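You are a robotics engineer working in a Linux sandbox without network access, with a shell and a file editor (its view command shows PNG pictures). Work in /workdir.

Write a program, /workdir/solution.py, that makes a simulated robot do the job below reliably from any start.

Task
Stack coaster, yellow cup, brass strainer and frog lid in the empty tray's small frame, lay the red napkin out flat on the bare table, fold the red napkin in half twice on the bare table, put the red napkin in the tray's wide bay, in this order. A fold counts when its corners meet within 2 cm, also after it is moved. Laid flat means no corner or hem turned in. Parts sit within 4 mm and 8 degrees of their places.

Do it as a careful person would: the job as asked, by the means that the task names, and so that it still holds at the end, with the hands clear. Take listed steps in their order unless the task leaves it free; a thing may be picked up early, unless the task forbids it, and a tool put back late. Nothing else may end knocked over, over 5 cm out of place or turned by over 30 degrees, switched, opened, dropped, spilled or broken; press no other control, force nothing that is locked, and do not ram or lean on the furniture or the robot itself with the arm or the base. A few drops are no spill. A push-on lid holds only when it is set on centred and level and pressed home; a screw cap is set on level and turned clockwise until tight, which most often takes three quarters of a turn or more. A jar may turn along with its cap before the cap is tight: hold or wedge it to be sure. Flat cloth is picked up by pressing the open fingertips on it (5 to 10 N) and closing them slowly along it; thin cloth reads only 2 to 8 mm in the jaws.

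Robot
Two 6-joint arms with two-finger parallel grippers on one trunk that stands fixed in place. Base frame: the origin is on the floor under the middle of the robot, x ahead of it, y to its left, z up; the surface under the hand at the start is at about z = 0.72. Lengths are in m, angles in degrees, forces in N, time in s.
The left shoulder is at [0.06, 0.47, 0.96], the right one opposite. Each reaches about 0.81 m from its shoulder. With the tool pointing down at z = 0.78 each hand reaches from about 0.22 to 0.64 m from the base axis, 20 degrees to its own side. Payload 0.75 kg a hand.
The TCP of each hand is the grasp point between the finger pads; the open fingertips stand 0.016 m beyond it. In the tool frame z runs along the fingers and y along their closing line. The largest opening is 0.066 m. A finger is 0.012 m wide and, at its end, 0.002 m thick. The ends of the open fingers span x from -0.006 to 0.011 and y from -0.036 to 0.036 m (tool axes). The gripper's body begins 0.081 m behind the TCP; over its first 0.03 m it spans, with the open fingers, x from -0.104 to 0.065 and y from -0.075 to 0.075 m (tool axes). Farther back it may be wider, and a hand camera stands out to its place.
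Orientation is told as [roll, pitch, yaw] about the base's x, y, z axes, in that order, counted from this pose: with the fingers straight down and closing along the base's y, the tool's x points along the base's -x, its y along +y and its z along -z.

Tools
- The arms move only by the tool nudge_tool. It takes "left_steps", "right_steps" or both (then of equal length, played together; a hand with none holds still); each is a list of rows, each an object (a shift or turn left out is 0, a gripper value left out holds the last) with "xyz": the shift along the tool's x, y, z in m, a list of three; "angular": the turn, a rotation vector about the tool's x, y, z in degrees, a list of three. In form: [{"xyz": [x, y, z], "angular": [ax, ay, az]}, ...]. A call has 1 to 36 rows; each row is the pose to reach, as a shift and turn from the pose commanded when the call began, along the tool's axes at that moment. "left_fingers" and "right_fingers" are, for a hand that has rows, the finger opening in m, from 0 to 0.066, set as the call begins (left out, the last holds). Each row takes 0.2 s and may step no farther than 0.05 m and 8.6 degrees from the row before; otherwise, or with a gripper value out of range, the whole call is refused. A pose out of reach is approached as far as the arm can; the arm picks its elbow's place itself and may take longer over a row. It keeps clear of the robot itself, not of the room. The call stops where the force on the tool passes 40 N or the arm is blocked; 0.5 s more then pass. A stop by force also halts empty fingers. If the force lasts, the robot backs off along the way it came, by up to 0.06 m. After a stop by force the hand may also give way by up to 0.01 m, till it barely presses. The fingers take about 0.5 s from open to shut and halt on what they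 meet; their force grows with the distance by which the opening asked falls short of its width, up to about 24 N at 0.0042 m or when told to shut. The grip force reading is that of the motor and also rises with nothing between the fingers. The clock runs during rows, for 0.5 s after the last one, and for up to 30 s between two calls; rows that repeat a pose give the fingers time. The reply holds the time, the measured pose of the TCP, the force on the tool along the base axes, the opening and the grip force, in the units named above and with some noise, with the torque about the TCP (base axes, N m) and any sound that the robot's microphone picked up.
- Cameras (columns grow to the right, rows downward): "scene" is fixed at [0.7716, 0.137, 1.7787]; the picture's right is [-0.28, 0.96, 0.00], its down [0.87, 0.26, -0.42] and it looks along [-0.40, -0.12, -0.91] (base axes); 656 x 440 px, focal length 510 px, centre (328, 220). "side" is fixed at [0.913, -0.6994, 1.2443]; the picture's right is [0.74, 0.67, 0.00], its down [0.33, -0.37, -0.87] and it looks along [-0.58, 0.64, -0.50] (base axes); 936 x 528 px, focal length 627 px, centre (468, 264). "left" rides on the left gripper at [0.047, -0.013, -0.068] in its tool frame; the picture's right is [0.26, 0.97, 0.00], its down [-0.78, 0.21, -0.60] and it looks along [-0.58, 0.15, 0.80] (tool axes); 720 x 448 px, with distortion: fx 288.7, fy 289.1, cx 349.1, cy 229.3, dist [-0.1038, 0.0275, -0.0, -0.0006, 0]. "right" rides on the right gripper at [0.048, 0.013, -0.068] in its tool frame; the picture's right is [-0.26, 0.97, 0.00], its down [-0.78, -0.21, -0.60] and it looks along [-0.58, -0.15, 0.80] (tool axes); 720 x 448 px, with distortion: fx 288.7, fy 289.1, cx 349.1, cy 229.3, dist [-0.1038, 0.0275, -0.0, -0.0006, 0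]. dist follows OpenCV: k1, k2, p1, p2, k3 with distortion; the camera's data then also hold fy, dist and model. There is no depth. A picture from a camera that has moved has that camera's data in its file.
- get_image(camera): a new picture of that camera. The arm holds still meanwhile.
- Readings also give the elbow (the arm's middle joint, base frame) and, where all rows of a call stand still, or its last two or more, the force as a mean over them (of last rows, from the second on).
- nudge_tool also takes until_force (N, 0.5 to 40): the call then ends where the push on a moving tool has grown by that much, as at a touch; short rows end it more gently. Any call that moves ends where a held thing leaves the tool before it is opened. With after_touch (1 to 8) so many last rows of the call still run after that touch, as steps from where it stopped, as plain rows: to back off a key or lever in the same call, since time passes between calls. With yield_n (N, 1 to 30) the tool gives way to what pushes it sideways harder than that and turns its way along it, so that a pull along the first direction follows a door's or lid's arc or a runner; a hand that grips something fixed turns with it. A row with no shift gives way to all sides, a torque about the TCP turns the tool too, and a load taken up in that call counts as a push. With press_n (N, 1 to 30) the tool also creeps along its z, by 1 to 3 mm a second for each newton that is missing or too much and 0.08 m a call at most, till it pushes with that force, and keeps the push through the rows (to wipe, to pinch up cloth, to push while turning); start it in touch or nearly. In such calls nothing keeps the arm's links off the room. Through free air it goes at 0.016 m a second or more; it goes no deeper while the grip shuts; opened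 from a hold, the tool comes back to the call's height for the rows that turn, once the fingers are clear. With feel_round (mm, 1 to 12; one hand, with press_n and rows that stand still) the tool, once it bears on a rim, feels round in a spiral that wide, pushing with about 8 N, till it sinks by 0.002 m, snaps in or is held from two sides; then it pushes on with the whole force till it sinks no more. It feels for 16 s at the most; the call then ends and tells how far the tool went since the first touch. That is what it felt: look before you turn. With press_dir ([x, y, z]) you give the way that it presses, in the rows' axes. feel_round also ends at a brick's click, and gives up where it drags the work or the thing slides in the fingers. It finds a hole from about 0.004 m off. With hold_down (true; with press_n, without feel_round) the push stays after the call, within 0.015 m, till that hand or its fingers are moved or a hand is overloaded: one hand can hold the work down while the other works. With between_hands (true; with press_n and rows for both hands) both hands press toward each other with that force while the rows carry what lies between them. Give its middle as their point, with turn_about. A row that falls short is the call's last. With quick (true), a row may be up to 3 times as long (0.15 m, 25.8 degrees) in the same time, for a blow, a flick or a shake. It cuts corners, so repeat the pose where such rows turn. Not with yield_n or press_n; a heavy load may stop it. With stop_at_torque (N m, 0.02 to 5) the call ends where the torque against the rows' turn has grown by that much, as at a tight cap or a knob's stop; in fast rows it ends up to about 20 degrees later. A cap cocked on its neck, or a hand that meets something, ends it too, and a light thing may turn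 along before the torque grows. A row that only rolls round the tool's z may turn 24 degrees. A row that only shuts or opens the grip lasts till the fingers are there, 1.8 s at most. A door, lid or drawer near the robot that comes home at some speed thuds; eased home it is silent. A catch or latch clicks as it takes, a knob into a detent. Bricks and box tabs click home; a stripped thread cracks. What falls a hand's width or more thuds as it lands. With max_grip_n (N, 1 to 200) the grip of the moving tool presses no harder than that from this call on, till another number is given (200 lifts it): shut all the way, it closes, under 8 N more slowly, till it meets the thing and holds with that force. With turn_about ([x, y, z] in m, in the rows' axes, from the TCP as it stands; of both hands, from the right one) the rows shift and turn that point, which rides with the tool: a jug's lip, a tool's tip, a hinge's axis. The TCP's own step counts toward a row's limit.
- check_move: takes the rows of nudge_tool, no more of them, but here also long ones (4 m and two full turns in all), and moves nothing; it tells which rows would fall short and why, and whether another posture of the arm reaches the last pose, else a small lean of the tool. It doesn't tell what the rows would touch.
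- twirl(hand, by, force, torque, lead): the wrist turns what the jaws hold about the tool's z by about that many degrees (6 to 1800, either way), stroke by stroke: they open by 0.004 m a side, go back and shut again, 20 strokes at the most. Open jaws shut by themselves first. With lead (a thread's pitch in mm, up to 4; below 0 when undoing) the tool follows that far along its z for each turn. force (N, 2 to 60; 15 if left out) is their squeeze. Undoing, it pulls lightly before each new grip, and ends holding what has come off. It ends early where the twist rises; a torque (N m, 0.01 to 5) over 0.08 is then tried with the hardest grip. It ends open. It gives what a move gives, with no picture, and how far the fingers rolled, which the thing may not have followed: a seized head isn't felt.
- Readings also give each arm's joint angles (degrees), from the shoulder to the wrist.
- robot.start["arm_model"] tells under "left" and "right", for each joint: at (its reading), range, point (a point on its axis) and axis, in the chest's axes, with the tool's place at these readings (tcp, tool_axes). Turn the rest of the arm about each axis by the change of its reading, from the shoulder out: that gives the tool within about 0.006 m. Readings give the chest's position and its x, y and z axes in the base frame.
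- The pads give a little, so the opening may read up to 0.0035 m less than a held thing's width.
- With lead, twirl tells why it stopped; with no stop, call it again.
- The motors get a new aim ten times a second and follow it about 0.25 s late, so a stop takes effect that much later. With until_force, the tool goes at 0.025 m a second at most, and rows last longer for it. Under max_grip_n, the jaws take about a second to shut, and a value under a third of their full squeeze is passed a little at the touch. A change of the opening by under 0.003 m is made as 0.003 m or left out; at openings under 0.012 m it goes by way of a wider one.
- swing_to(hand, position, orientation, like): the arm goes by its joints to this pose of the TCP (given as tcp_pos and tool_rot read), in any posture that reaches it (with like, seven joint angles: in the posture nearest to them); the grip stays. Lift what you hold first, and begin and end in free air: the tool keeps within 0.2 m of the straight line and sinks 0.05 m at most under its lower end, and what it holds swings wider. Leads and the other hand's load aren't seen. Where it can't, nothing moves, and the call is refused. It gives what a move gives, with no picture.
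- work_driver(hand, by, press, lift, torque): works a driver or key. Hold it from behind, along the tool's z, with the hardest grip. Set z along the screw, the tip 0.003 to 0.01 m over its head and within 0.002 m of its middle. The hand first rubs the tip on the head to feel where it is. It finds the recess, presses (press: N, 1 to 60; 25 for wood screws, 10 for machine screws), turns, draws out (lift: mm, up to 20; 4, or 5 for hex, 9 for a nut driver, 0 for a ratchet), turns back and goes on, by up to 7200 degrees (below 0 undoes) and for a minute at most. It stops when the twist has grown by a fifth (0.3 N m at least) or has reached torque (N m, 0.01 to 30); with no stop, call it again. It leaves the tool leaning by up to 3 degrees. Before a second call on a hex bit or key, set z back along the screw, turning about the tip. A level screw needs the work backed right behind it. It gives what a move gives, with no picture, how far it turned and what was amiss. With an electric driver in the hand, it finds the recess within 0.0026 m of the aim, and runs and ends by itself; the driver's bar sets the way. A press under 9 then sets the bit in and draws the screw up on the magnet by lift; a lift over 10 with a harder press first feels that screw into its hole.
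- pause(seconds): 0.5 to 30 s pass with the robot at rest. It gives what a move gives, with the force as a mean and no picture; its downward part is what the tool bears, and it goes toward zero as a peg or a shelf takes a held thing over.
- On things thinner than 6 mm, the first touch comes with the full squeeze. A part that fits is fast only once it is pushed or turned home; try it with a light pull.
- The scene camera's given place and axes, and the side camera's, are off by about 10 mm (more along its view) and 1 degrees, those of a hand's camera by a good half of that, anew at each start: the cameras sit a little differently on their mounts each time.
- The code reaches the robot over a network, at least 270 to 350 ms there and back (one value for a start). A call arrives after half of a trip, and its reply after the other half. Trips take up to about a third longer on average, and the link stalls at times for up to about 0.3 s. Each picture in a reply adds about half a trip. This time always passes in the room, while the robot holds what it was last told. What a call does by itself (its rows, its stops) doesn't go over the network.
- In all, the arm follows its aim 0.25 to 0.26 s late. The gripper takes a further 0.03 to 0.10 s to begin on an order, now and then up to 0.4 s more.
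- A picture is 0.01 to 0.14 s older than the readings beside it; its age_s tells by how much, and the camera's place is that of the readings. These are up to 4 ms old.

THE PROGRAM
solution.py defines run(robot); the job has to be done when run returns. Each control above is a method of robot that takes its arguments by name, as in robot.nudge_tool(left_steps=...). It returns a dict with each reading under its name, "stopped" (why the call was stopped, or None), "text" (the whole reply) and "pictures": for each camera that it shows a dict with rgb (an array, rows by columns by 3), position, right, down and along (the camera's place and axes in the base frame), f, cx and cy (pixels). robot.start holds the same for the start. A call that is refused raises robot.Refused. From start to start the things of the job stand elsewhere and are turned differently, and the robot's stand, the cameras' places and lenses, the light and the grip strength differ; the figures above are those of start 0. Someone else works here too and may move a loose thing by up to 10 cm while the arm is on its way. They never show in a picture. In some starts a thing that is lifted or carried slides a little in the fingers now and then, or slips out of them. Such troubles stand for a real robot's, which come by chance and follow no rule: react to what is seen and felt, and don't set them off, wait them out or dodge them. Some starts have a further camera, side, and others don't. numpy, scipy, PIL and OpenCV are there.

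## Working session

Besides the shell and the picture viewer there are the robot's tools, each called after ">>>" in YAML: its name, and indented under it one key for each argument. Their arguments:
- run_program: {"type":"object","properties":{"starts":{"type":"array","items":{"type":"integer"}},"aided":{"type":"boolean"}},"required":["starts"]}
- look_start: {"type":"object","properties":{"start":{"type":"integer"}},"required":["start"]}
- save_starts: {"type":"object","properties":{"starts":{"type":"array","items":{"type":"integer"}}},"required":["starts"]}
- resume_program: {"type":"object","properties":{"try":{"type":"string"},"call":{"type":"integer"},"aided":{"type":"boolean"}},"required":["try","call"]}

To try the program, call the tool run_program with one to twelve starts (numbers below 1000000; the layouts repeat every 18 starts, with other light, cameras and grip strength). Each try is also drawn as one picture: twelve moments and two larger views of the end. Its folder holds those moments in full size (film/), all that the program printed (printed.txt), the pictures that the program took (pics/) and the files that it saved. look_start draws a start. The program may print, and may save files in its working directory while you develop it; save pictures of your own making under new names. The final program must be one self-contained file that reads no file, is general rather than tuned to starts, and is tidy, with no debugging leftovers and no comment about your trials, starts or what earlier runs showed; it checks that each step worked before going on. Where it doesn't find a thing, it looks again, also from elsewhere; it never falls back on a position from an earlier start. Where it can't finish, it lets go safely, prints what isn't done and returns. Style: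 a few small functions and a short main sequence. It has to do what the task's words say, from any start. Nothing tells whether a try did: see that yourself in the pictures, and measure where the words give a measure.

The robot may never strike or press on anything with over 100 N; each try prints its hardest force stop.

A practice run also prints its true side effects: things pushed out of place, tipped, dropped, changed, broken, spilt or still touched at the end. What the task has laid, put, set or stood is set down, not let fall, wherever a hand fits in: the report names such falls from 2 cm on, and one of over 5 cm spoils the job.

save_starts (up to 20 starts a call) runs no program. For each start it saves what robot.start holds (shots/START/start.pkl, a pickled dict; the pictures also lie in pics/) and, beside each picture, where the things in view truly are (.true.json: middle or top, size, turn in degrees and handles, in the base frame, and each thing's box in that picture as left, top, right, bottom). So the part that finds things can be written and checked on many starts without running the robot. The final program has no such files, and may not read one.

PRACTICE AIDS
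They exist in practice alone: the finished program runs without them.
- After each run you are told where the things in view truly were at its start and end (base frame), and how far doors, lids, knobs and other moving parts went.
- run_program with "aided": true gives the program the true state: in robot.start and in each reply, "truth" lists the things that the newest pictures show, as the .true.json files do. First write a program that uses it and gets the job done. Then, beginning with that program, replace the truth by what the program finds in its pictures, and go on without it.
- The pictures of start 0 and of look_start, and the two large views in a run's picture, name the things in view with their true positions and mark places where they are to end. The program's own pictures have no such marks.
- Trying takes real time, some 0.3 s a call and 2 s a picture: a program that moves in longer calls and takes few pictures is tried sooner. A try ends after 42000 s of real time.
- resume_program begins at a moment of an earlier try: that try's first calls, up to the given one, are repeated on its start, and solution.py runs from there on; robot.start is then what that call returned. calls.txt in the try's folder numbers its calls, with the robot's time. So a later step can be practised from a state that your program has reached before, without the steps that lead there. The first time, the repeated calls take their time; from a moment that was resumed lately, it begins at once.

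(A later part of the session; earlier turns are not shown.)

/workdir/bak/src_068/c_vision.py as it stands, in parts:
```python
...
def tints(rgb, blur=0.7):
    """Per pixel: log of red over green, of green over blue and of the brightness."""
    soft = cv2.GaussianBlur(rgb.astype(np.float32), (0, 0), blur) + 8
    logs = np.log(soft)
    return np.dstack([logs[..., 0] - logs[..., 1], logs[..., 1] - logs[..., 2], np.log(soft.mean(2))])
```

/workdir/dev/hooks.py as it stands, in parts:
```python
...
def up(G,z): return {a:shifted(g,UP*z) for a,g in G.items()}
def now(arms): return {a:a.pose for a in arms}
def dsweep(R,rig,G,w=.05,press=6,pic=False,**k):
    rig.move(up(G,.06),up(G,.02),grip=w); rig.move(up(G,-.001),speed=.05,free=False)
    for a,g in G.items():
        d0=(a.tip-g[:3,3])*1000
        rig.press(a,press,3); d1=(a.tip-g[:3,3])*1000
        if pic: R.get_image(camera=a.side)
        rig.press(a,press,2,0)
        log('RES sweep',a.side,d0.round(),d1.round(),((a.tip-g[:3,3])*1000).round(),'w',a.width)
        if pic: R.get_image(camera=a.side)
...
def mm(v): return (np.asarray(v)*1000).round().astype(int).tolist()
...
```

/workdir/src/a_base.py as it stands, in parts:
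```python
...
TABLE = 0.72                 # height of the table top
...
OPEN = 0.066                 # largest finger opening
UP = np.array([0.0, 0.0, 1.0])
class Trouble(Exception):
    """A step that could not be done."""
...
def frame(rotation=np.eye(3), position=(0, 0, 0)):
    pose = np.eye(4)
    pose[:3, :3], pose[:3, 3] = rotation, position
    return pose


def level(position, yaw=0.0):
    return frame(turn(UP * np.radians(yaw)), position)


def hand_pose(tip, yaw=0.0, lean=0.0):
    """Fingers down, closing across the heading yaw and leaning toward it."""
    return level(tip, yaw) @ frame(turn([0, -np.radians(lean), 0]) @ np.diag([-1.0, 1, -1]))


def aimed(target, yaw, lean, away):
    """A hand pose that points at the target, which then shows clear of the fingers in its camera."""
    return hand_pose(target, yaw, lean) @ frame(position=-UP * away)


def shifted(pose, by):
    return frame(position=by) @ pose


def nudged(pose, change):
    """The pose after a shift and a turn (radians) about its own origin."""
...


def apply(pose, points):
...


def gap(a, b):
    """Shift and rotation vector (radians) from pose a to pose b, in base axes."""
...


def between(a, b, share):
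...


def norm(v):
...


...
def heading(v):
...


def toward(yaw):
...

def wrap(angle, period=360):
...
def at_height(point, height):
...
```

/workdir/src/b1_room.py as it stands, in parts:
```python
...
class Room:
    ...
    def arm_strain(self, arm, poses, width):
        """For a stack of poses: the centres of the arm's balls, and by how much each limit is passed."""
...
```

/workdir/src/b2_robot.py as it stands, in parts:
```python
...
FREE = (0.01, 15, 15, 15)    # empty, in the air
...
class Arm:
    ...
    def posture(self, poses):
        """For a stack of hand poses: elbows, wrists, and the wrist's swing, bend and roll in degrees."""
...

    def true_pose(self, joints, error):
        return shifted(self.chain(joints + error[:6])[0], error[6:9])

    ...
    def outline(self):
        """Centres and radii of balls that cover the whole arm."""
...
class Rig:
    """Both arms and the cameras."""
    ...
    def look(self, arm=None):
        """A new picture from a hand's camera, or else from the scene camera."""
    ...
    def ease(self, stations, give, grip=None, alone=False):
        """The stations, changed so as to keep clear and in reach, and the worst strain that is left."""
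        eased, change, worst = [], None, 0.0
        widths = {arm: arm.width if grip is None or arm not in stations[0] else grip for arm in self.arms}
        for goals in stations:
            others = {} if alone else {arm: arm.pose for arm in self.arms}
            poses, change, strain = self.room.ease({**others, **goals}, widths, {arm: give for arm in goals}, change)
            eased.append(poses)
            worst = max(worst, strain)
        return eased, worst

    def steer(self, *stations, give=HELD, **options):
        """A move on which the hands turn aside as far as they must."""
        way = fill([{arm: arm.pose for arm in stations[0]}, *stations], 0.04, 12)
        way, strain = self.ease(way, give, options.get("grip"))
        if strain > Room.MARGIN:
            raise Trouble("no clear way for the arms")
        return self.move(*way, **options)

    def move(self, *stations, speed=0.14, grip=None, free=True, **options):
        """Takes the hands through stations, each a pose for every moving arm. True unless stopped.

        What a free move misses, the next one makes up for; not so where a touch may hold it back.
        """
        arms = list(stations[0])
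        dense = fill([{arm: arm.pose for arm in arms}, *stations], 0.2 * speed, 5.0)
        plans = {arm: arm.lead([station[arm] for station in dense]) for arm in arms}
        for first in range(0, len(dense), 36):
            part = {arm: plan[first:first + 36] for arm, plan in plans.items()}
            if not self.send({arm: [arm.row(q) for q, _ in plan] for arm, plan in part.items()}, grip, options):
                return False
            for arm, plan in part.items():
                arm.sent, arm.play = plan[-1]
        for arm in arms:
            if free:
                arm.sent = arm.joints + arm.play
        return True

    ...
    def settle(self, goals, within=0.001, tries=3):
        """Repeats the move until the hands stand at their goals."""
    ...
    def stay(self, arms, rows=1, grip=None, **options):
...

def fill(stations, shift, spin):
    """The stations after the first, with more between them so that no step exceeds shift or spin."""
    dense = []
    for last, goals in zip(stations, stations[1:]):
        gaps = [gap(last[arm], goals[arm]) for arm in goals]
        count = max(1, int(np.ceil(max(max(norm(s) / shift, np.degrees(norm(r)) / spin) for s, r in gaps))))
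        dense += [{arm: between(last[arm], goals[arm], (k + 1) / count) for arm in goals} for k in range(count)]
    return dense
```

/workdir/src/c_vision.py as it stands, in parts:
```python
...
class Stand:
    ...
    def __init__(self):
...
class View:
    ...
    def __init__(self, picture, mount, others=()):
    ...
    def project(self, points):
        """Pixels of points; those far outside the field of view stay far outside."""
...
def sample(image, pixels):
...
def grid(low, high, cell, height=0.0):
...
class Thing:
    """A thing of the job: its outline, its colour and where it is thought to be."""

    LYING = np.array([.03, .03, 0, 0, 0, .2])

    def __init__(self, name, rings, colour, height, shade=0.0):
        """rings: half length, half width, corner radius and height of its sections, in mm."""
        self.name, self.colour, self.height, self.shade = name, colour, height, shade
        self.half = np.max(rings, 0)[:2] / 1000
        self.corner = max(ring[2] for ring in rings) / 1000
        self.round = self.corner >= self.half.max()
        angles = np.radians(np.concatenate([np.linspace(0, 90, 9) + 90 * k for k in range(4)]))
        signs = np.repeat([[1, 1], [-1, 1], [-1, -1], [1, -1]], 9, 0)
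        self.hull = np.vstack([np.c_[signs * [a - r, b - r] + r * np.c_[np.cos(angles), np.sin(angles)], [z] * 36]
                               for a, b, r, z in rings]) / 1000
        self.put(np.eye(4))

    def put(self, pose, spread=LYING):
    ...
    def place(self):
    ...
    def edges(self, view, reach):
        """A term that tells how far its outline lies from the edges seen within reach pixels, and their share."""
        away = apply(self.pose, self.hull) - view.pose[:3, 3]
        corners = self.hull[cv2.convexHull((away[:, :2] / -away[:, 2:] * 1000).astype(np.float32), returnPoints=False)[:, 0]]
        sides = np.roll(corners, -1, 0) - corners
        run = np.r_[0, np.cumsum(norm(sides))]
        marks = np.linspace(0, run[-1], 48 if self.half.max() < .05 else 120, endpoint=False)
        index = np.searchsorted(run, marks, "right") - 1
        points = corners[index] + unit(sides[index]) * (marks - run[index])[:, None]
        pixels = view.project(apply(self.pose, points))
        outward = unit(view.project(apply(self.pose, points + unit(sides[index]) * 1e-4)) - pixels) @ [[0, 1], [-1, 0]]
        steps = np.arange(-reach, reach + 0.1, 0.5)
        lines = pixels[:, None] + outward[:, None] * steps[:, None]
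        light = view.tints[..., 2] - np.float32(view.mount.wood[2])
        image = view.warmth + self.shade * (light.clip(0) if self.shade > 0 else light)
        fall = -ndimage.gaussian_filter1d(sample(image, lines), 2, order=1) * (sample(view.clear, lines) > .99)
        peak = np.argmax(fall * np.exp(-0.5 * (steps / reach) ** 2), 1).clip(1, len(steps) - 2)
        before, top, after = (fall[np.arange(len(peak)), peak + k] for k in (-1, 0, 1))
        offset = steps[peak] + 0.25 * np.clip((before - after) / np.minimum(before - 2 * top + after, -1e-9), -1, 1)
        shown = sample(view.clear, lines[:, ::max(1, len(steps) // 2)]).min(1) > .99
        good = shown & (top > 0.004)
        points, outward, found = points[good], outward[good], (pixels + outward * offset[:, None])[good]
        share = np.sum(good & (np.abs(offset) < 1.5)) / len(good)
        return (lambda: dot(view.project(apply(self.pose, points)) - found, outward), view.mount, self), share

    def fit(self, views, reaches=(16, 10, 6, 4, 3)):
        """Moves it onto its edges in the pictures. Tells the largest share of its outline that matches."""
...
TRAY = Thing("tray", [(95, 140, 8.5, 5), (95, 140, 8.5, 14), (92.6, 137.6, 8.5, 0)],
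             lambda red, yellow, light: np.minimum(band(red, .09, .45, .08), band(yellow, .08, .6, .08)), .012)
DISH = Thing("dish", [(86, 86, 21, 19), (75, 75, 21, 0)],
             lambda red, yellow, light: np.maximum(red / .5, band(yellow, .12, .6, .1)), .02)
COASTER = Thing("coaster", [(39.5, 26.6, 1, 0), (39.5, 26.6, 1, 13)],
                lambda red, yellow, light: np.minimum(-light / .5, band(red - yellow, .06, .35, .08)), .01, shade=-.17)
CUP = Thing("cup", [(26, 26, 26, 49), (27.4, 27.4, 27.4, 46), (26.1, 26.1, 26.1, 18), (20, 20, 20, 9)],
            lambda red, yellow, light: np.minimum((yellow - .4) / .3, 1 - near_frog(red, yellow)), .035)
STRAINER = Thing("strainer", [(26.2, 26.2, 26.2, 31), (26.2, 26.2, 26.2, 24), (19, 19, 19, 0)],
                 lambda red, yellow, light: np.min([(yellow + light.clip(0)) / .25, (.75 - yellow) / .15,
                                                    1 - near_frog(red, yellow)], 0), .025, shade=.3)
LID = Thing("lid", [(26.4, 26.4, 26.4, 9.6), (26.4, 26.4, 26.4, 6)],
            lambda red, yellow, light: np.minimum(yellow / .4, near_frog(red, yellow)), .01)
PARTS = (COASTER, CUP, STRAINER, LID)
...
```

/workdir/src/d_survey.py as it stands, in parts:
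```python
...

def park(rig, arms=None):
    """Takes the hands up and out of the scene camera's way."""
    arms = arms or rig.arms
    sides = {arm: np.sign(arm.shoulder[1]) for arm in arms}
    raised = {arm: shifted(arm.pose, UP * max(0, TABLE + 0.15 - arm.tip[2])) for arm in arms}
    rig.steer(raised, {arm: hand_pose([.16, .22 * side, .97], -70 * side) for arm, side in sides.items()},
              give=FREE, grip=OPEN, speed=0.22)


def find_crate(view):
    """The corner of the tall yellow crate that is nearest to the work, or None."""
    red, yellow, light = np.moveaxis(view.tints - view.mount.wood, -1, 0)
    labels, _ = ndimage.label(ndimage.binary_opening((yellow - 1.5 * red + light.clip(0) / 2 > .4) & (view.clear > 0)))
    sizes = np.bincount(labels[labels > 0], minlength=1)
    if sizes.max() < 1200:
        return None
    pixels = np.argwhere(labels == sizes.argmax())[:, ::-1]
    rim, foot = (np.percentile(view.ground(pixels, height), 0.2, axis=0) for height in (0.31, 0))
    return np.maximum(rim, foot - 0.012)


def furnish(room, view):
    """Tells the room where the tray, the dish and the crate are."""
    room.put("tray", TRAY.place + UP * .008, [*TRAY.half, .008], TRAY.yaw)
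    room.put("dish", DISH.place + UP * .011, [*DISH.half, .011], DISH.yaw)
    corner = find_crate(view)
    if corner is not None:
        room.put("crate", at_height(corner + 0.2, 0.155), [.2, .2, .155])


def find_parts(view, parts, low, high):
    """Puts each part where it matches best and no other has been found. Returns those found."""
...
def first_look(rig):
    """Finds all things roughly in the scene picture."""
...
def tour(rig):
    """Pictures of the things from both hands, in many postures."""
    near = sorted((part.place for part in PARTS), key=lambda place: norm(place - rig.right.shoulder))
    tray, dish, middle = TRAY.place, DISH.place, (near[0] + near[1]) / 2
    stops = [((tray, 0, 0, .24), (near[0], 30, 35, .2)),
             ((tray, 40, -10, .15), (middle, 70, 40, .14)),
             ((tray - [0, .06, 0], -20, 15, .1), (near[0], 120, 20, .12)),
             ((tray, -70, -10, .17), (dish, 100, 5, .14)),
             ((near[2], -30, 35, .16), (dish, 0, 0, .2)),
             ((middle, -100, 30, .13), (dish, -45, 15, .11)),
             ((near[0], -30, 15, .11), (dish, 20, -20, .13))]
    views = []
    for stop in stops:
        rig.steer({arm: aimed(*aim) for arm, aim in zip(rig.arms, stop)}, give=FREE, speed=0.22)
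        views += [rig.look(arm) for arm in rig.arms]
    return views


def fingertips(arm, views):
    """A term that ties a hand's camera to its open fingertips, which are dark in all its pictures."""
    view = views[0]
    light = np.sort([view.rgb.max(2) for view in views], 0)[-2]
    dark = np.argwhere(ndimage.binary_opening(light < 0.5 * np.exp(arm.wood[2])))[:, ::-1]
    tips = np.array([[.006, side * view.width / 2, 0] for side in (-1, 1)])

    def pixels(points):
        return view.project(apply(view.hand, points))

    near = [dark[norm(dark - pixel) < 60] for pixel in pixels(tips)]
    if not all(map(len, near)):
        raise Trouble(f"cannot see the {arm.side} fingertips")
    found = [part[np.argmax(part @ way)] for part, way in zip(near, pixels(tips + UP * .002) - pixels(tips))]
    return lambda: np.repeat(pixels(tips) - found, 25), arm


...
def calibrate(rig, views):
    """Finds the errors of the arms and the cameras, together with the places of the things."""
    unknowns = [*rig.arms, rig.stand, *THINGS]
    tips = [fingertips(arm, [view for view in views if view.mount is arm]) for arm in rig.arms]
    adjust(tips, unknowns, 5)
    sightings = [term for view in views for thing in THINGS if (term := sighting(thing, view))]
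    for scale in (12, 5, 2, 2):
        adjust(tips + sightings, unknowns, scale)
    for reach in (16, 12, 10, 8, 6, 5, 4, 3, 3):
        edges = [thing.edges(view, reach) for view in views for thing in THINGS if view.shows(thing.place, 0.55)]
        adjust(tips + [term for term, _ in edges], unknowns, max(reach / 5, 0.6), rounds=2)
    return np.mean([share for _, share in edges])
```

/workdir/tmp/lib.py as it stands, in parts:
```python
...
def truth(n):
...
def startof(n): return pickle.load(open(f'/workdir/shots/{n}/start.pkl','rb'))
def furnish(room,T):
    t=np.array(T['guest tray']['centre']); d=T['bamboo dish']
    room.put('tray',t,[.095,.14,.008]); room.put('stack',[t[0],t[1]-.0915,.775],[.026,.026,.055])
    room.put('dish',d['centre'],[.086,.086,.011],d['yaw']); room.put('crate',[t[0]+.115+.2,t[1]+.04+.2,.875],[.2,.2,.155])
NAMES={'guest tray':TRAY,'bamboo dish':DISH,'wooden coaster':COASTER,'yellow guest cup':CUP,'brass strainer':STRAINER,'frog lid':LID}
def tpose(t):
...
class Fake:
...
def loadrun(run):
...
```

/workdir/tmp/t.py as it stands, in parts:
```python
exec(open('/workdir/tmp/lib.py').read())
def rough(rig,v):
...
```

View /workdir/tmp/v.png

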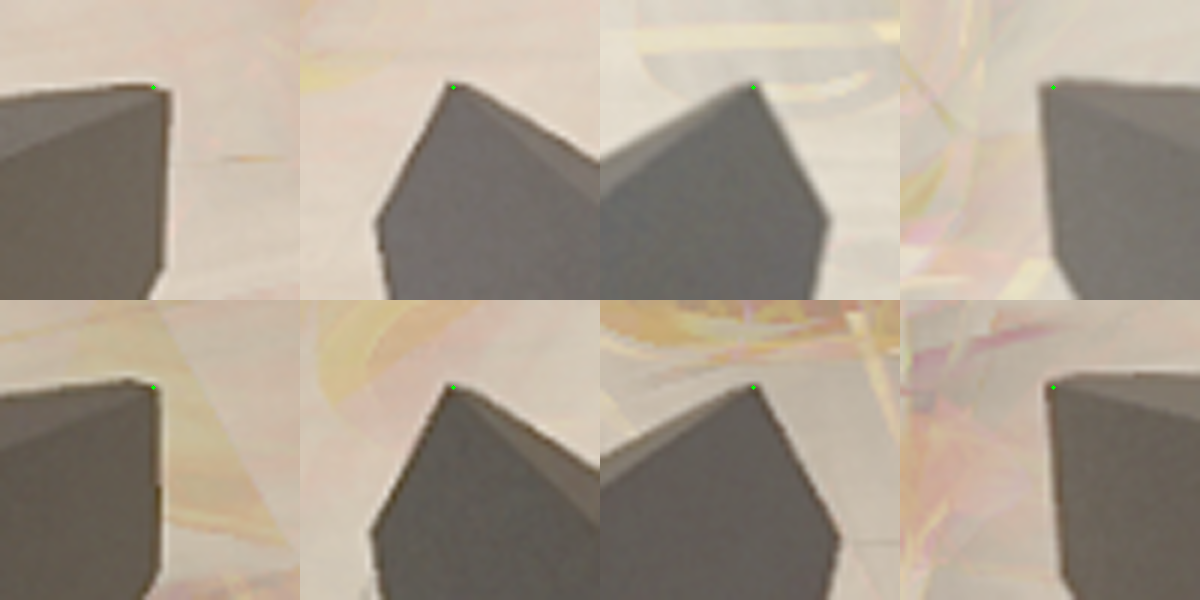

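```bash
cd /workdir && python3 - <<'E'
s=open('/workdir/src/d_survey.py').read()
s=s.replace("ndimage.binary_opening(light < 0.5 * np.exp(arm.wood[2]))","ndimage.binary_opening(light < 0.6 * np.exp(arm.wood[2]), np.ones((2, 2)))")
s=s.replace("[[.006, side * view.width / 2, 0] for side in (-1, 1)]","[[.006, side * (view.width / 2 + .0005), 0] for side in (-1, 1)]")
s=s.replace("pixels(tips + UP * .002) - pixels(tips)","pixels(tips * [1, .97, 1] + UP * .002) - pixels(tips)")
open('/workdir/src/d_survey.py','w').write(s)
E
python3 tmp/t.py runs/069_start{3,13,5} | sed 's/np.float64//g'
```

```text
069_start3 0.5s 4.1s share 0.65 mean [1.3 4.2] rest [[-1.7, -0.5], [3.4, -1.6], [-1.5, 1.9], [-1.1, 1.2], [1.0, -0.1], [-0.0, -0.9]] yaw [(0.4), (-0.1), (0.6)]
    [-0.4 -0.5  0.3 -0.1  0.  -0.8] [ 0.6  1.  -4.6 -3.7  1.4 -1.4] [-0.7 -0.4 -0.9] [-0.2  0.2 -1.9  0. ]
    [-0.  -0.1 -0.3  1.2 -1.6 -3. ] [-1.9 -1.2 -4.3 -4.2  0.9 -5.3] [-0.   0.3 -0.1] [ 0.1  0.1 -0.2  3.6]
069_start13 0.5s 3.8s share 0.63 mean [-3.1 -2.2] rest [[0.4, 1.2], [-0.2, -2.3], [-0.6, -0.1], [-0.1, -0.0], [0.4, -0.4], [0.1, 1.7]] yaw [(-0.2), (-0.2), (0.5)]
    [-0.6 -0.6  0.2  2.4  1.4  0.3] [ 2.4 -0.6 -4.7 -7.8 -3.6 -0. ] [-1.3 -0.1 -0.6] [-0.2  0.1 -3.1  0. ]
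    [-0.5  0.1 -0.2  1.1  1.3 -0.3] [-1.  -4.7 -3.   2.5  0.  -6.1] [-0.2  0.1  1.1] [-0.  -0.  -0.6  0.4]
069_start5 0.6s 3.2s share 0.64 mean [-4.8  6.5] rest [[-1.8, -0.3], [2.9, -1.7], [-0.6, 1.2], [0.0, 2.0], [0.4, -0.6], [-1.0, -0.7]] yaw [(0.4), (0.0), (0.0)]
    [ 0.4 -0.1  0.1 -2.7 -0.2 -1. ] [-8.1  1.9 -1.  -1.7  6.   6.2] [-0.1 -0.  -0.2] [-0.1  0.  -0.1  0. ]
    [-0.4 -0.2 -0.2  2.1  1.8 -0.8] [ 2.8  1.4 -3.1 -8.8 -1.3  2.3] [-0.3 -0.1  0.6] [-0.   0.  -0.1  0.1]
```

View /workdir/tmp/v.png

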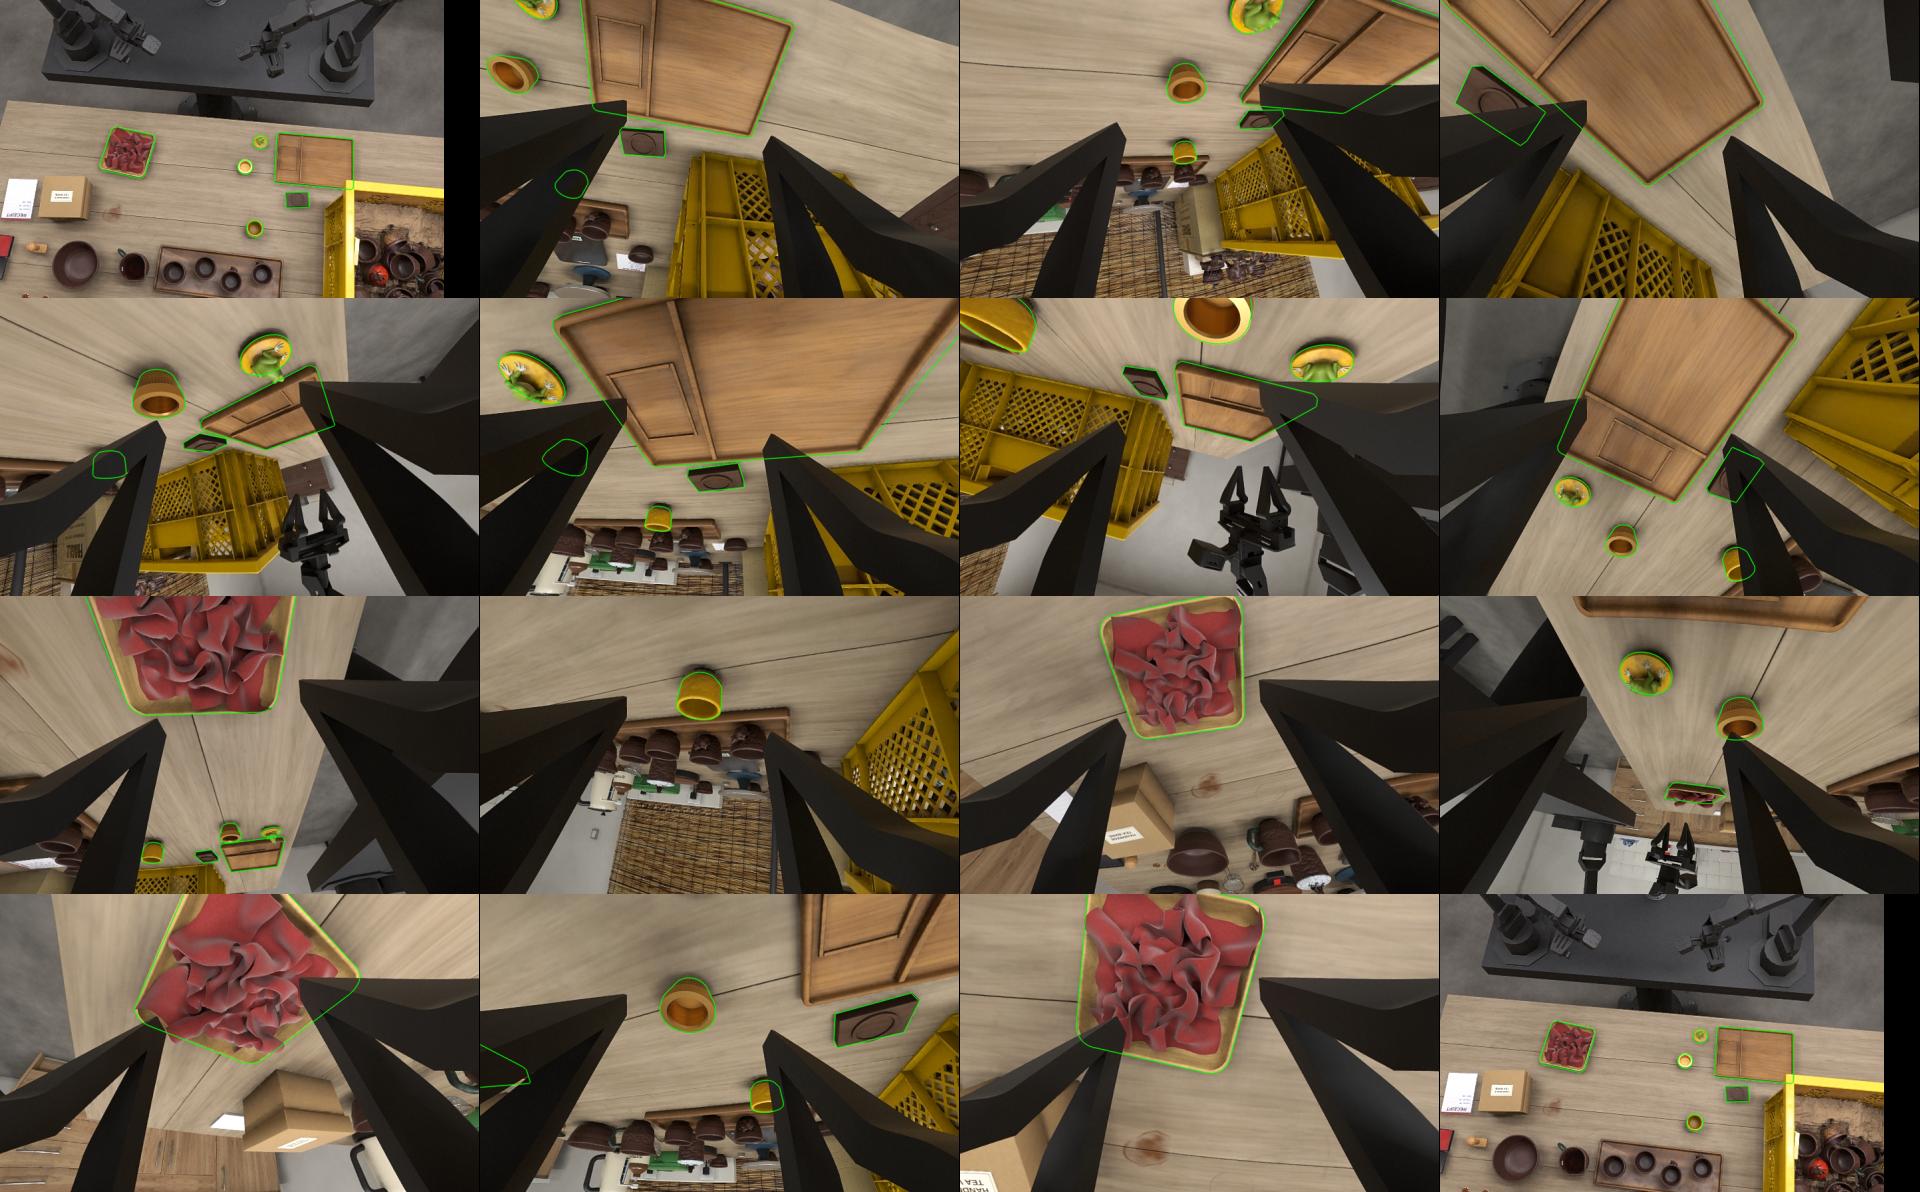

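```bash
cd /workdir && cat > tmp/t2.py <<'E'
exec(open('/workdir/tmp/t.py').read().split('for run')[0])
rig,V,T=loadrun('runs/069_start1'); rough(rig,V[0]); calibrate(rig,V[:-1])
v=[v for v in V if v.n==10][0]; ims=[]
for h in (.006,.010):
    g=apply(TRAY.pose,grid([-.07,-.15],[.07,-.03],.0002,h-TABLE))[:700,:600]; im=sample(v.rgb,v.project(g))[...,::-1].copy()
    for k in range(0,700,50): cv2.line(im,(0,k),(10,k),(0,255,0)); cv2.putText(im,str(-70+k//5),(12,k+4),0,.35,(0,255,0))
    for k in range(0,600,50): cv2.line(im,(k,0),(k,10),(0,255,0)); cv2.putText(im,str(-150+k//5),(k-12,22),0,.35,(0,255,0))
    ims.append(im)
cv2.imwrite('tmp/v.png',np.hstack(ims))
E
python3 tmp/t2.py
```

```text
(no output)
```

View /workdir/tmp/v.png

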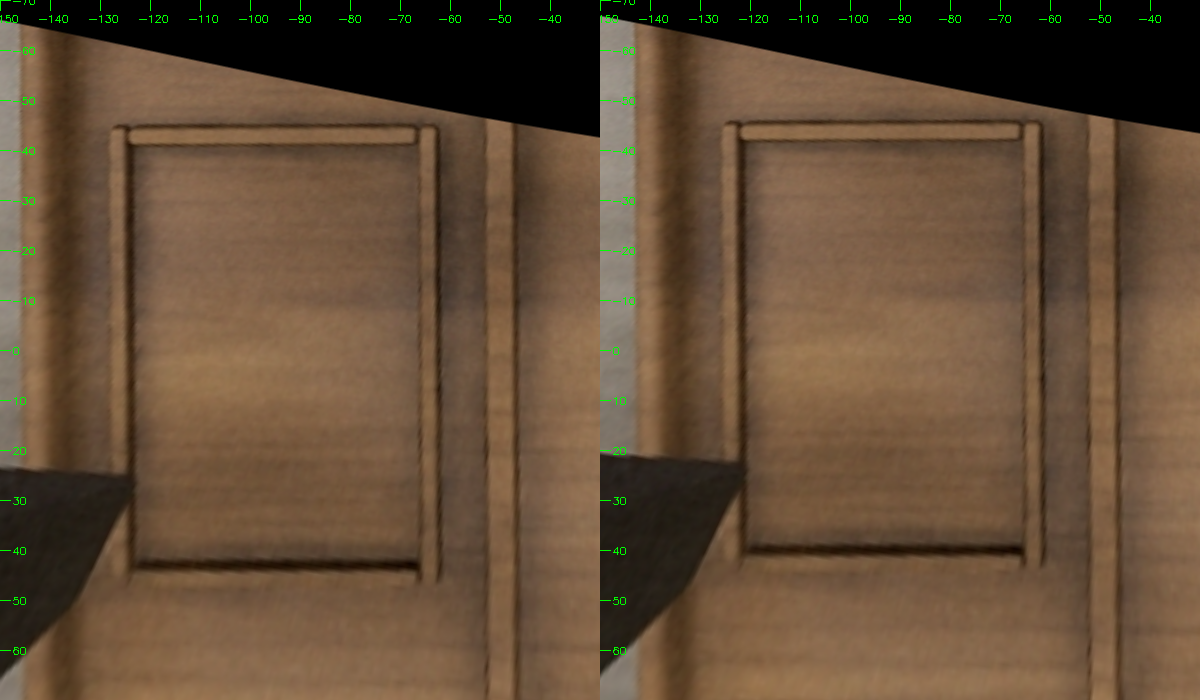

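```bash
cd /workdir && cat > tmp/t2.py <<'E'
exec(open('/workdir/tmp/t.py').read().split('for run')[0])
acc={h:[] for h in (.009,.0105)}
for s in (1,2,3,5,7,8,12):
    rig,V,T=loadrun(f'runs/069_start{s}'); rough(rig,V[0]); calibrate(rig,V[:-1]); P=TRAY.pose
    for v in V:
        if v.n in (4,10,13):
            TRAY.put(P,np.array([.003,.003,.002,.005,.005,.01])); TRAY.fit([v],(4,3,3))
            for h in acc:
                g=apply(TRAY.pose,grid([-.07,-.15],[.07,-.03],.0002,h-TABLE))[:700,:600]; px=v.project(g); im=sample(v.rgb,px).astype(np.float32); im[sample(v.clear,px)<.99]=np.nan; acc[h].append(im/np.nanmean(im)*120)
print(T["tray's wide bay"])
ims=[]
for h in acc:
    im=np.nan_to_num(np.nanmean(acc[h],0)).clip(0,255).astype(np.uint8)[...,::-1].copy()
    g=im.mean(2); py=g[250:450].mean(0); px=g[:,220:340].mean(1)
    from scipy.signal import argrelmin
    print(h,[(-150+i/5,int(py[i])) for i in argrelmin(py,order=8)[0]],[(-70+i/5,int(px[i])) for i in argrelmin(px,order=8)[0] if px[i]<112])
    for k in range(0,700,50): cv2.line(im,(0,k),(10,k),(0,255,0)); cv2.putText(im,str(-70+k//5),(12,k+4),0,.35,(0,255,0))
    for k in range(0,600,50): cv2.line(im,(k,0),(k,10),(0,255,0)); cv2.putText(im,str(-150+k//5),(k-12,22),0,.35,(0,255,0))
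    ims.append(im)
cv2.imwrite('tmp/v.png',np.hstack(ims))
E
python3 tmp/t2.py 2>&1 | sed 's/np.float64//g'
```

```text
{'name': "tray's wide bay", 'top': [0.485, 0.464, 0.726], 'size': [0.178, 0.176], 'yaw': -90.0}
0.009 [((-141.6), 121), ((-134.4), 61), ((-126.8), 92), ((-122.2), 60), ((-108.4), 130), ((-103.0), 129), ((-99.8), 130), ((-96.4), 130), ((-86.6), 133), ((-65.4), 104), ((-61.599999999999994), 76), ((-52.8), 97), ((-46.2), 81)] [((-65.6), 109), ((-61.0), 110), ((-45.4), 74), ((-41.4), 82), ((41.0), 69)]
0.0105 [((-141.0), 119), ((-133.6), 61), ((-126.2), 91), ((-121.6), 62), ((-103.0), 129), ((-99.2), 129), ((-96.0), 130), ((-75.2), 133), ((-65.2), 105), ((-61.400000000000006), 79), ((-52.599999999999994), 96), ((-46.2), 79)] [((-65.8), 108), ((-45.8), 81), ((-41.6), 85), ((40.400000000000006), 85)]
```

View /workdir/tmp/v.png

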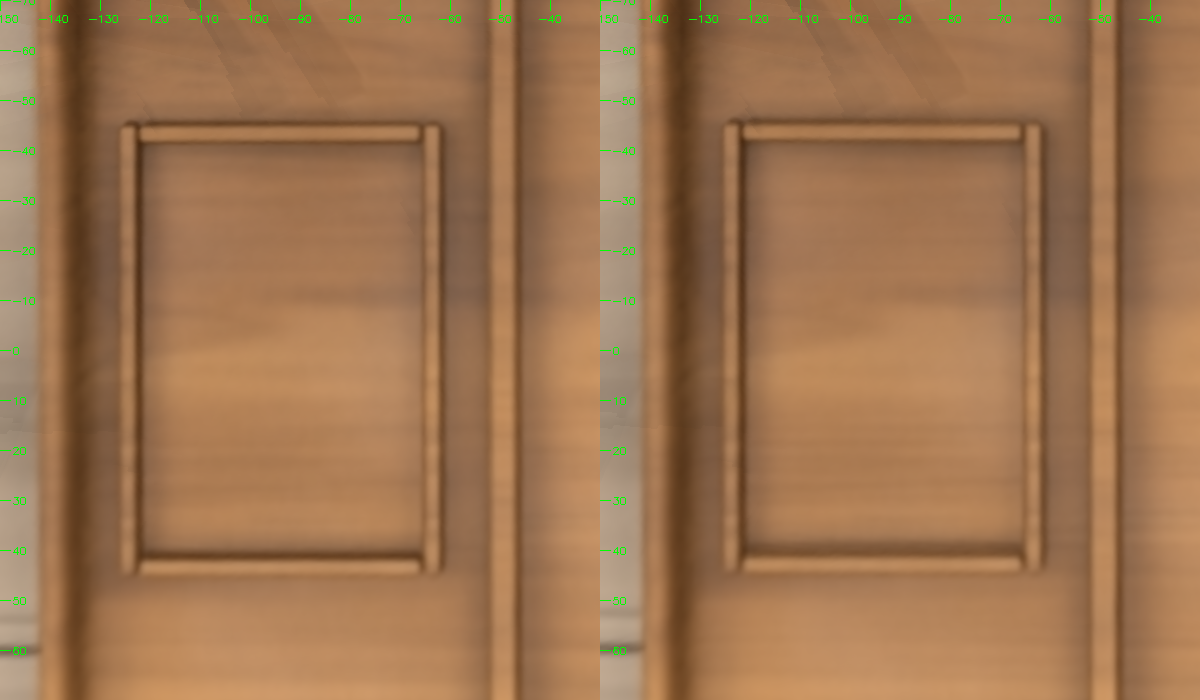

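```bash
cd /workdir
python3 - <<'E'
s=open('/workdir/src/a_base.py').read()
s=s.replace('''"""A hand pose that points at the target, which then shows clear of the fingers in its camera."""
    return hand_pose(target, yaw, lean) @ frame(position=-UP * away)''','''"""A hand pose at a distance from the target, which then shows clear of the fingers in its camera."""
    return hand_pose(target, yaw, lean) @ frame(position=[0.3 * away - 0.014, 0, -away])''')
open('/workdir/src/a_base.py','w').write(s)

s=open('/workdir/src/c_vision.py').read()
s=s.replace("def __init__(self, name, rings, colour, height, shade=0.0):","def __init__(self, name, rings, colour, height, contrast=lambda warmth, light: warmth):")
s=s.replace('''"""rings: half length, half width, corner radius and height of its sections, in mm."""''','''"""rings: half length, half width, corner radius and height of its sections, in mm.

        colour tells how like it the tints are at that height; contrast falls across its outline.
        """''')
s=s.replace("self.name, self.colour, self.height, self.shade = name, colour, height, shade","self.name, self.colour, self.height, self.contrast = name, colour, height, contrast")
s=s.replace('''        light = view.tints[..., 2] - np.float32(view.mount.wood[2])
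        image = view.warmth + self.shade * (light.clip(0) if self.shade > 0 else light)
        fall = -ndimage.gaussian_filter1d(sample(image, lines), 2, order=1)''','''        image = self.contrast(sample(view.warmth, lines), sample(view.tints, lines)[..., 2] - view.mount.wood[2])
        fall = -ndimage.gaussian_filter1d(image, 2, order=1)''')
s=s.replace(".01, shade=-.17)",".01,\n                lambda warmth, light: -light / 5)").replace(".025, shade=.3)",".025,\n                 lambda warmth, light: warmth + .3 * light.clip(0))")
s=s.replace("    LYING = np.array([.03, .03, 0, 0, 0, .2])\n","    # How freely a fit may shift and turn it.\n    LYING = np.array([.03, .03, 0, 0, 0, .2])\n    LOOSE = np.array([.004, .004, .004, .06, .06, .03])\n")
open('/workdir/src/c_vision.py','w').write(s)

s=open('/workdir/src/b2_robot.py').read()
s=s.replace('''    def move(self, *stations''','''    def travel(self, goals, over=0.13, give=FREE, speed=0.2, **options):
        """Takes the hands up to a height over the table, across and down to their goals."""
        def raised(pose):
            return shifted(pose, UP * max(0, TABLE + over - pose[2, 3]))

        first, last = ({arm: raised(poses[arm]) for arm in goals} for poses in (now(goals), goals))
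        halfway = {arm: arm.halfway(first[arm], last[arm]) for arm in goals}
        return self.steer(first, halfway, last, goals, give=give, speed=speed, **options)

    def move(self, *stations''')
s=s.replace('''    def true_pose(self''','''    def halfway(self, a, b):
        """A pose between two, on the way round that the wrist can roll."""
        middle = between(a, b, 0.5)
        rolls = self.posture(np.array([a, middle, b]))[2][:, 2]
        return nudged(middle, np.r_[0, 0, 0, middle[:3, 2] * np.pi * (abs(rolls[1] - rolls[::2].mean()) > 90)])

    def true_pose(self''')
s=s.replace('''def fill(stations''','''def now(arms):
    return {arm: arm.pose for arm in arms}


def lifted(poses, height):
    return {arm: shifted(pose, UP * height) for arm, pose in poses.items()}


def fill(stations''')
s=s.replace("fill([{arm: arm.pose for arm in stations[0]}, *stations], 0.04, 12)","fill([now(stations[0]), *stations], 0.04, 12)").replace("fill([{arm: arm.pose for arm in arms}, *stations]","fill([now(arms), *stations]").replace("{} if alone else {arm: arm.pose for arm in self.arms}","{} if alone else now(self.arms)")
open('/workdir/src/b2_robot.py','w').write(s)

s=open('/workdir/src/d_survey.py').read()
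i=s.index('def park'); j=s.index('def find_crate')
s=s[:i]+'''def park(rig, arms=None):
    """Takes the hands up and out of the scene camera's way."""
    goals = {arm: hand_pose([.16, .22 * side, .97], -70 * side) for arm, side in zip(rig.arms, (1, -1))
             if arm in (arms or rig.arms) and norm(arm.tip - [.16, .22 * side, .97]) > 0.03}
    if goals:
        rig.travel(goals, grip=OPEN)


'''+s[j:]
s=s.replace("def furnish(room, view):","def furnish(room, view, margin):").replace("at_height(corner + 0.2, 0.155), [.2, .2, .155])","at_height(corner + 0.2, 0.155), np.array([.2, .2, .155]) + margin)")
s=s.replace('''    for reach in (16, 12, 10, 8, 6, 5, 4, 3, 3):''','''    for reach in (16, 16, 12, 12, 10, 8, 8, 6, 6, 5, 4, 4, 3, 3):''').replace("max(reach / 5, 0.6), rounds=2)\n    return np.mean","max(reach / 4, 0.6), rounds=2)\n    return np.mean")
s=s.replace("(tray, 40, -10, .15)","(tray, 35, 0, .15)").replace("(dish, 100, 5, .14)","(dish, 90, 15, .15)")
s=s.replace("        rig.steer({arm: aimed(*aim) for arm, aim in zip(rig.arms, stop)}, give=FREE, speed=0.22)","        rig.travel({arm: aimed(*aim) for arm, aim in zip(rig.arms, stop)}, over=0.09)")
s+='''

def survey(rig):
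    """Finds all things and calibrates the arms and the cameras on them."""
    for attempt in range(2):
        park(rig)
        scene = first_look(rig)
        furnish(rig.room, scene, 0.035)
        if calibrate(rig, [scene, *tour(rig)]) > 0.45:
            return furnish(rig.room, scene, 0.003)
    raise Trouble("the cameras do not agree on where the things are")
'''
open('/workdir/src/d_survey.py','w').write(s)
E
cat > src/e_stack.py <<'E'


# ---------------------------------------------------------------- the stack

# Height of the fingertips over a part's foot when it is held, and of its foot over the table in the stack.
GRIP = {COASTER: .0055, CUP: .031, STRAINER: .0235, LID: .003}
SEAT = {COASTER: .006, CUP: .020, STRAINER: .048, LID: .0735}


def seat(part):
    """The part's pose in the stack."""
    return TRAY.pose @ frame(position=[0, -.0935, SEAT[part]])


def grip_pose(part, place, yaw, lean):
    sine = np.sin(np.radians(lean))
    return hand_pose(place + UP * (GRIP[part] + .007 * abs(sine)) + toward(yaw) * .006 * sine, yaw, lean)


def easiest(rig, arm, part, pose, lean, slack):
    """The heading at which the arm grips a part in this pose most easily, and what that costs."""
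    outward = heading(pose[:3, 3] - arm.shoulder)
    turns = np.arange(-90, 91, 10) if part.round else np.add.outer([0, 180], [-slack, 0, slack]).ravel()
    yaws = outward + wrap(turns + (0 if part.round else heading(pose[:3, 0]) - outward))
    poses = [shifted(grip_pose(part, pose[:3, 3], yaw, lean), UP * rise) for yaw in yaws for rise in (0, .05)]
    over = rig.room.arm_strain(arm, np.array(poses), OPEN)[1].reshape(len(yaws), -1).max(1)
    costs = 3000 * np.maximum(over + .012, 0) + np.abs(yaws - outward) / 10 + 1e4 * (over > .003)
    costs += 0 if part.round else 2 * np.abs(wrap(turns, 180))
    return costs.min(), yaws[costs.argmin()]


def plan_grip(rig, part, goal):
    """The arm, the lean and the headings that take a part up and set it down at the goal, or None."""
    plans = []
    for arm in rig.arms:
        for lean in range(-40, 56 if part is CUP else 46, 5):
            (cost, take), (more, put) = easiest(rig, arm, part, part.pose, lean, 9), easiest(rig, arm, part, goal, lean, 0)
            plans.append((cost + more + abs(lean - 5) + 20 * (arm is rig.right), arm, lean, take, put))
    best = min(plans, key=lambda plan: plan[0])
    return best[1:] if best[0] < 1e4 else None


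def mark(rig, part):
    """Tells the room where a part stands."""
    top = part.hull[:, 2].max() + 0.025 * (part is LID)
    rig.room.put(part.name, part.place + UP * top / 2, [*part.half, top / 2], part.yaw)


def find_again(rig, part):
    """Looks for a part that is not where it was, first with the scene camera, then with the hands'."""
    park(rig)
    for arm in (None, *rig.arms):
        if arm:
            rig.travel({arm: aimed(at_height(TRAY.place + [.12, -.2, 0], 0), heading(TRAY.place - arm.shoulder), 20, .25)})
        view = rig.look(arm)
        if find_parts(view, [part], DISH.place - [.25, .1, 0], TRAY.place + [.38, .2, 0]) and part.fit([view]) > 0.3:
            return
        park(rig)
    raise Trouble(f"cannot find the {part.name}")


def still_there(part, view):
    """Refines a part's place in a picture. False if it is not to be seen near where it was."""
    before = part.pose
    part.put(before, part.LYING / 6)
    return part.fit([view]) > 0.4 and norm(part.place - before[:3, 3]) < 0.012


def holds(arm):
    return 0.046 < arm.width < 0.059


def take(rig, arm, part, yaw, lean):
    """Looks at a part on the way down to it, grips and lifts it. False if it had moved or is not held."""
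    for rise in (.1, .02 + part.height):
        pose = shifted(grip_pose(part, part.place, yaw, lean), UP * rise)
        rig.travel({arm: pose if rise < .1 else aimed(pose[:3, 3] - UP * rise, yaw, lean, rise)},
                   over=.13 * (rise == .1), grip=OPEN)
        if not still_there(part, rig.look(arm)):
            return False
    goal = {arm: grip_pose(part, part.place, yaw, lean)}
    if rig.move(lifted(goal, part.height), lifted(goal, .003), speed=0.07):
        rig.settle(goal)
        rig.stay([arm], grip=0, max_grip_n=15)
    if not holds(arm):
        rig.stay([arm], grip=OPEN)
        return False
    part.in_hand = np.linalg.inv(arm.pose) @ part.pose
    rig.move(lifted(now([arm]), .02), speed=0.08)
    return holds(arm)


def in_hand(rig, arm, part):
    """Measures how the part sits in the fingers."""
    part.put(arm.pose @ part.in_hand, part.LOOSE)
    if part.fit([rig.look(arm)], (24, 16, 10, 6, 4, 3)) > 0.25:
        part.in_hand = np.linalg.inv(arm.pose) @ part.pose


def set_down(rig, arm, part, goal, yaw):
    """Carries the held part low over whatever is in its way and sets it down. False if it is lost."""
    def hand(rise):
        spin = yaw - heading(np.linalg.inv(part.in_hand)[:3, 1]) + 90 - heading(goal[:3, 0])
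        spin = spin if part.round else 180 * round(spin / 180)
        return {arm: shifted(goal @ level([0, 0, 0], spin) @ np.linalg.inv(part.in_hand), UP * rise)}

    way = np.linspace(arm.tip, goal[:3, 3], 30)
    tops = [pose[2, 3] + half[2] for name, (pose, half) in rig.room.boxes.items()
            if half[2] < .03 and norm(way - pose[:3, 3] * [1, 1, 0] - way * UP).min() < norm(half[:2]) + .055]
    rise = max(max(tops, default=0), goal[2, 3]) + 0.02 - goal[2, 3]
    rig.travel(hand(rise), over=hand(rise)[arm][2, 3] - TABLE, give=(0.003, 4, 4, 15), speed=0.14)
    for rise in (.022, .011):
        rig.move(hand(rise), speed=0.08)
        if not holds(arm):
            return False
        in_hand(rig, arm, part)
    rig.move(hand(.006), speed=0.05)
    rig.settle(hand(.005), within=0.0007)
    rig.move(hand(0), speed=0.025, free=False)
    down = dict(press_n=3, press_dir=(-arm.pose[2, :3]).tolist())
    rig.stay([arm], 3, **down, **({"feel_round": 4} if part is COASTER else {}))
    held = holds(arm)
    part.put(arm.pose @ part.in_hand)
    rig.stay([arm], grip=OPEN)
    rig.move(lifted(now([arm]), .05), speed=0.08)
    return held


def seated(rig, arm, part):
    """Measures a part on the stack from two sides, and tells whether it sits in its place."""
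    goal, views = seat(part), []
    outward = heading(goal[:3, 3] - arm.shoulder)
    for side in (-45, 35):
        rig.travel({arm: aimed(goal[:3, 3] + UP * part.height, outward + side, 0, .085)}, over=0)
        views.append(rig.look(arm))
    part.put(goal, part.LOOSE)
    share = part.fit(views)
    shift, spin = gap(goal, part.pose)
    return share > 0.3 and norm(shift) < 0.0035 and np.degrees(norm(spin)) < 6


def stack(rig, part):
    """Puts one part on the stack."""
    for other in PARTS:
        mark(rig, other)
    del rig.room.boxes[part.name]
    for attempt in range(6):
        plan = plan_grip(rig, part, seat(part))
        if plan is None:
            raise Trouble(f"cannot reach the {part.name}")
        arm, lean, taken, put = plan
        park(rig, [other for other in rig.arms if other is not arm])
        if take(rig, arm, part, taken, lean) and set_down(rig, arm, part, seat(part), put):
            if seated(rig, arm, part):
                return mark(rig, part)
        else:
            find_again(rig, part)
    raise Trouble(f"the {part.name} does not sit in its place")
E
cat > tmp/t2.py <<'E'
exec(open('/workdir/tmp/lib.py').read())
for n in range(18):
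    T=truth(n); S=startof(n); rig=Rig(Fake(S))
    if 'guest tray' not in T: T['guest tray']=truth(0)['guest tray']
    for k,th in NAMES.items(): th.put(tpose(T[k]))
    r=rig.room; r.put("tray", TRAY.place + UP * .008, [*TRAY.half, .008], TRAY.yaw); r.put('crate',at_height(TRAY.place+[.344,.231,0],.155),[.203,.203,.158]); out=[]
    t0=time.time()
    for p in PARTS:
        for o in PARTS: mark(rig,o)
        del r.boxes[p.name]; pl=plan_grip(rig,p,seat(p)); out.append(pl and f"{pl[0].side[0]} {pl[1]} {pl[2]:.0f} {pl[3]:.0f}"); p.put(seat(p))
    print(n,out,round(time.time()-t0,1))
E
python3 tmp/t2.py
```

```text
0 ['l -10 -106 0', 'l 20 -31 -77', 'l 5 -43 -37', 'l 5 -55 -37'] 0.4
1 ['l 45 18 0', 'l 10 -29 -37', 'l 5 -42 -37', 'l 5 -49 -37'] 0.4
2 [None, 'l 35 -26 16', 'l 10 -43 -24', 'l 0 -35 -24'] 0.4
3 ['l -25 -124 -0', 'l 20 -23 3', 'l 35 -40 -67', 'l 5 -43 -27'] 0.4
4 ['l 5 28 0', 'l 25 -32 -77', 'l 10 -40 -37', 'l 5 -58 -37'] 0.4
5 ['l -5 -83 0', 'l 25 -23 26', 'l 5 -38 -24', 'l 5 -43 -24'] 0.4
6 [None, 'l 15 -42 -72', 'l 5 -50 -42', 'l 5 -63 -42'] 0.4
7 ['l 30 26 0', 'l 25 -30 -77', 'l 15 -43 -37', 'l 5 -60 -37'] 0.4
8 ['l 45 29 -0', 'l 30 -38 -77', 'l 5 -46 -37', 'l 10 -58 -37'] 0.4
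9 [None, 'r 40 16 71', 'r 40 12 71', 'l 15 -60 -47'] 0.4
10 [None, 'l 25 -40 -77', 'l 35 -44 -87', 'l 15 -61 -47'] 0.4
11 ['l 0 -74 -0', 'l 20 -26 -74', 'l 5 -34 -24', 'l 5 -40 -24'] 0.4
12 ['l -25 -131 0', 'l 25 -23 -59', 'l 5 -35 -19', 'l 10 -31 -19'] 0.4
13 ['l 5 -116 0', 'l 20 -24 -74', 'l 5 -30 -24', 'l 5 18 -24'] 0.4
14 ['l -20 -48 0', 'l 15 -32 -64', 'l 5 -38 -24', 'l 5 -50 -24'] 0.4
15 [None, 'l 35 -35 -67', 'l 5 -36 -27', 'l 20 -43 -47'] 0.4
16 ['l 40 -1 -0', 'l 35 -48 -87', 'l 5 -46 -47', 'l 5 -63 -47'] 0.4
17 ['l 5 17 0', 'l 5 -32 -35', 'l 5 -45 -35', 'l 5 -54 -35'] 0.4
```

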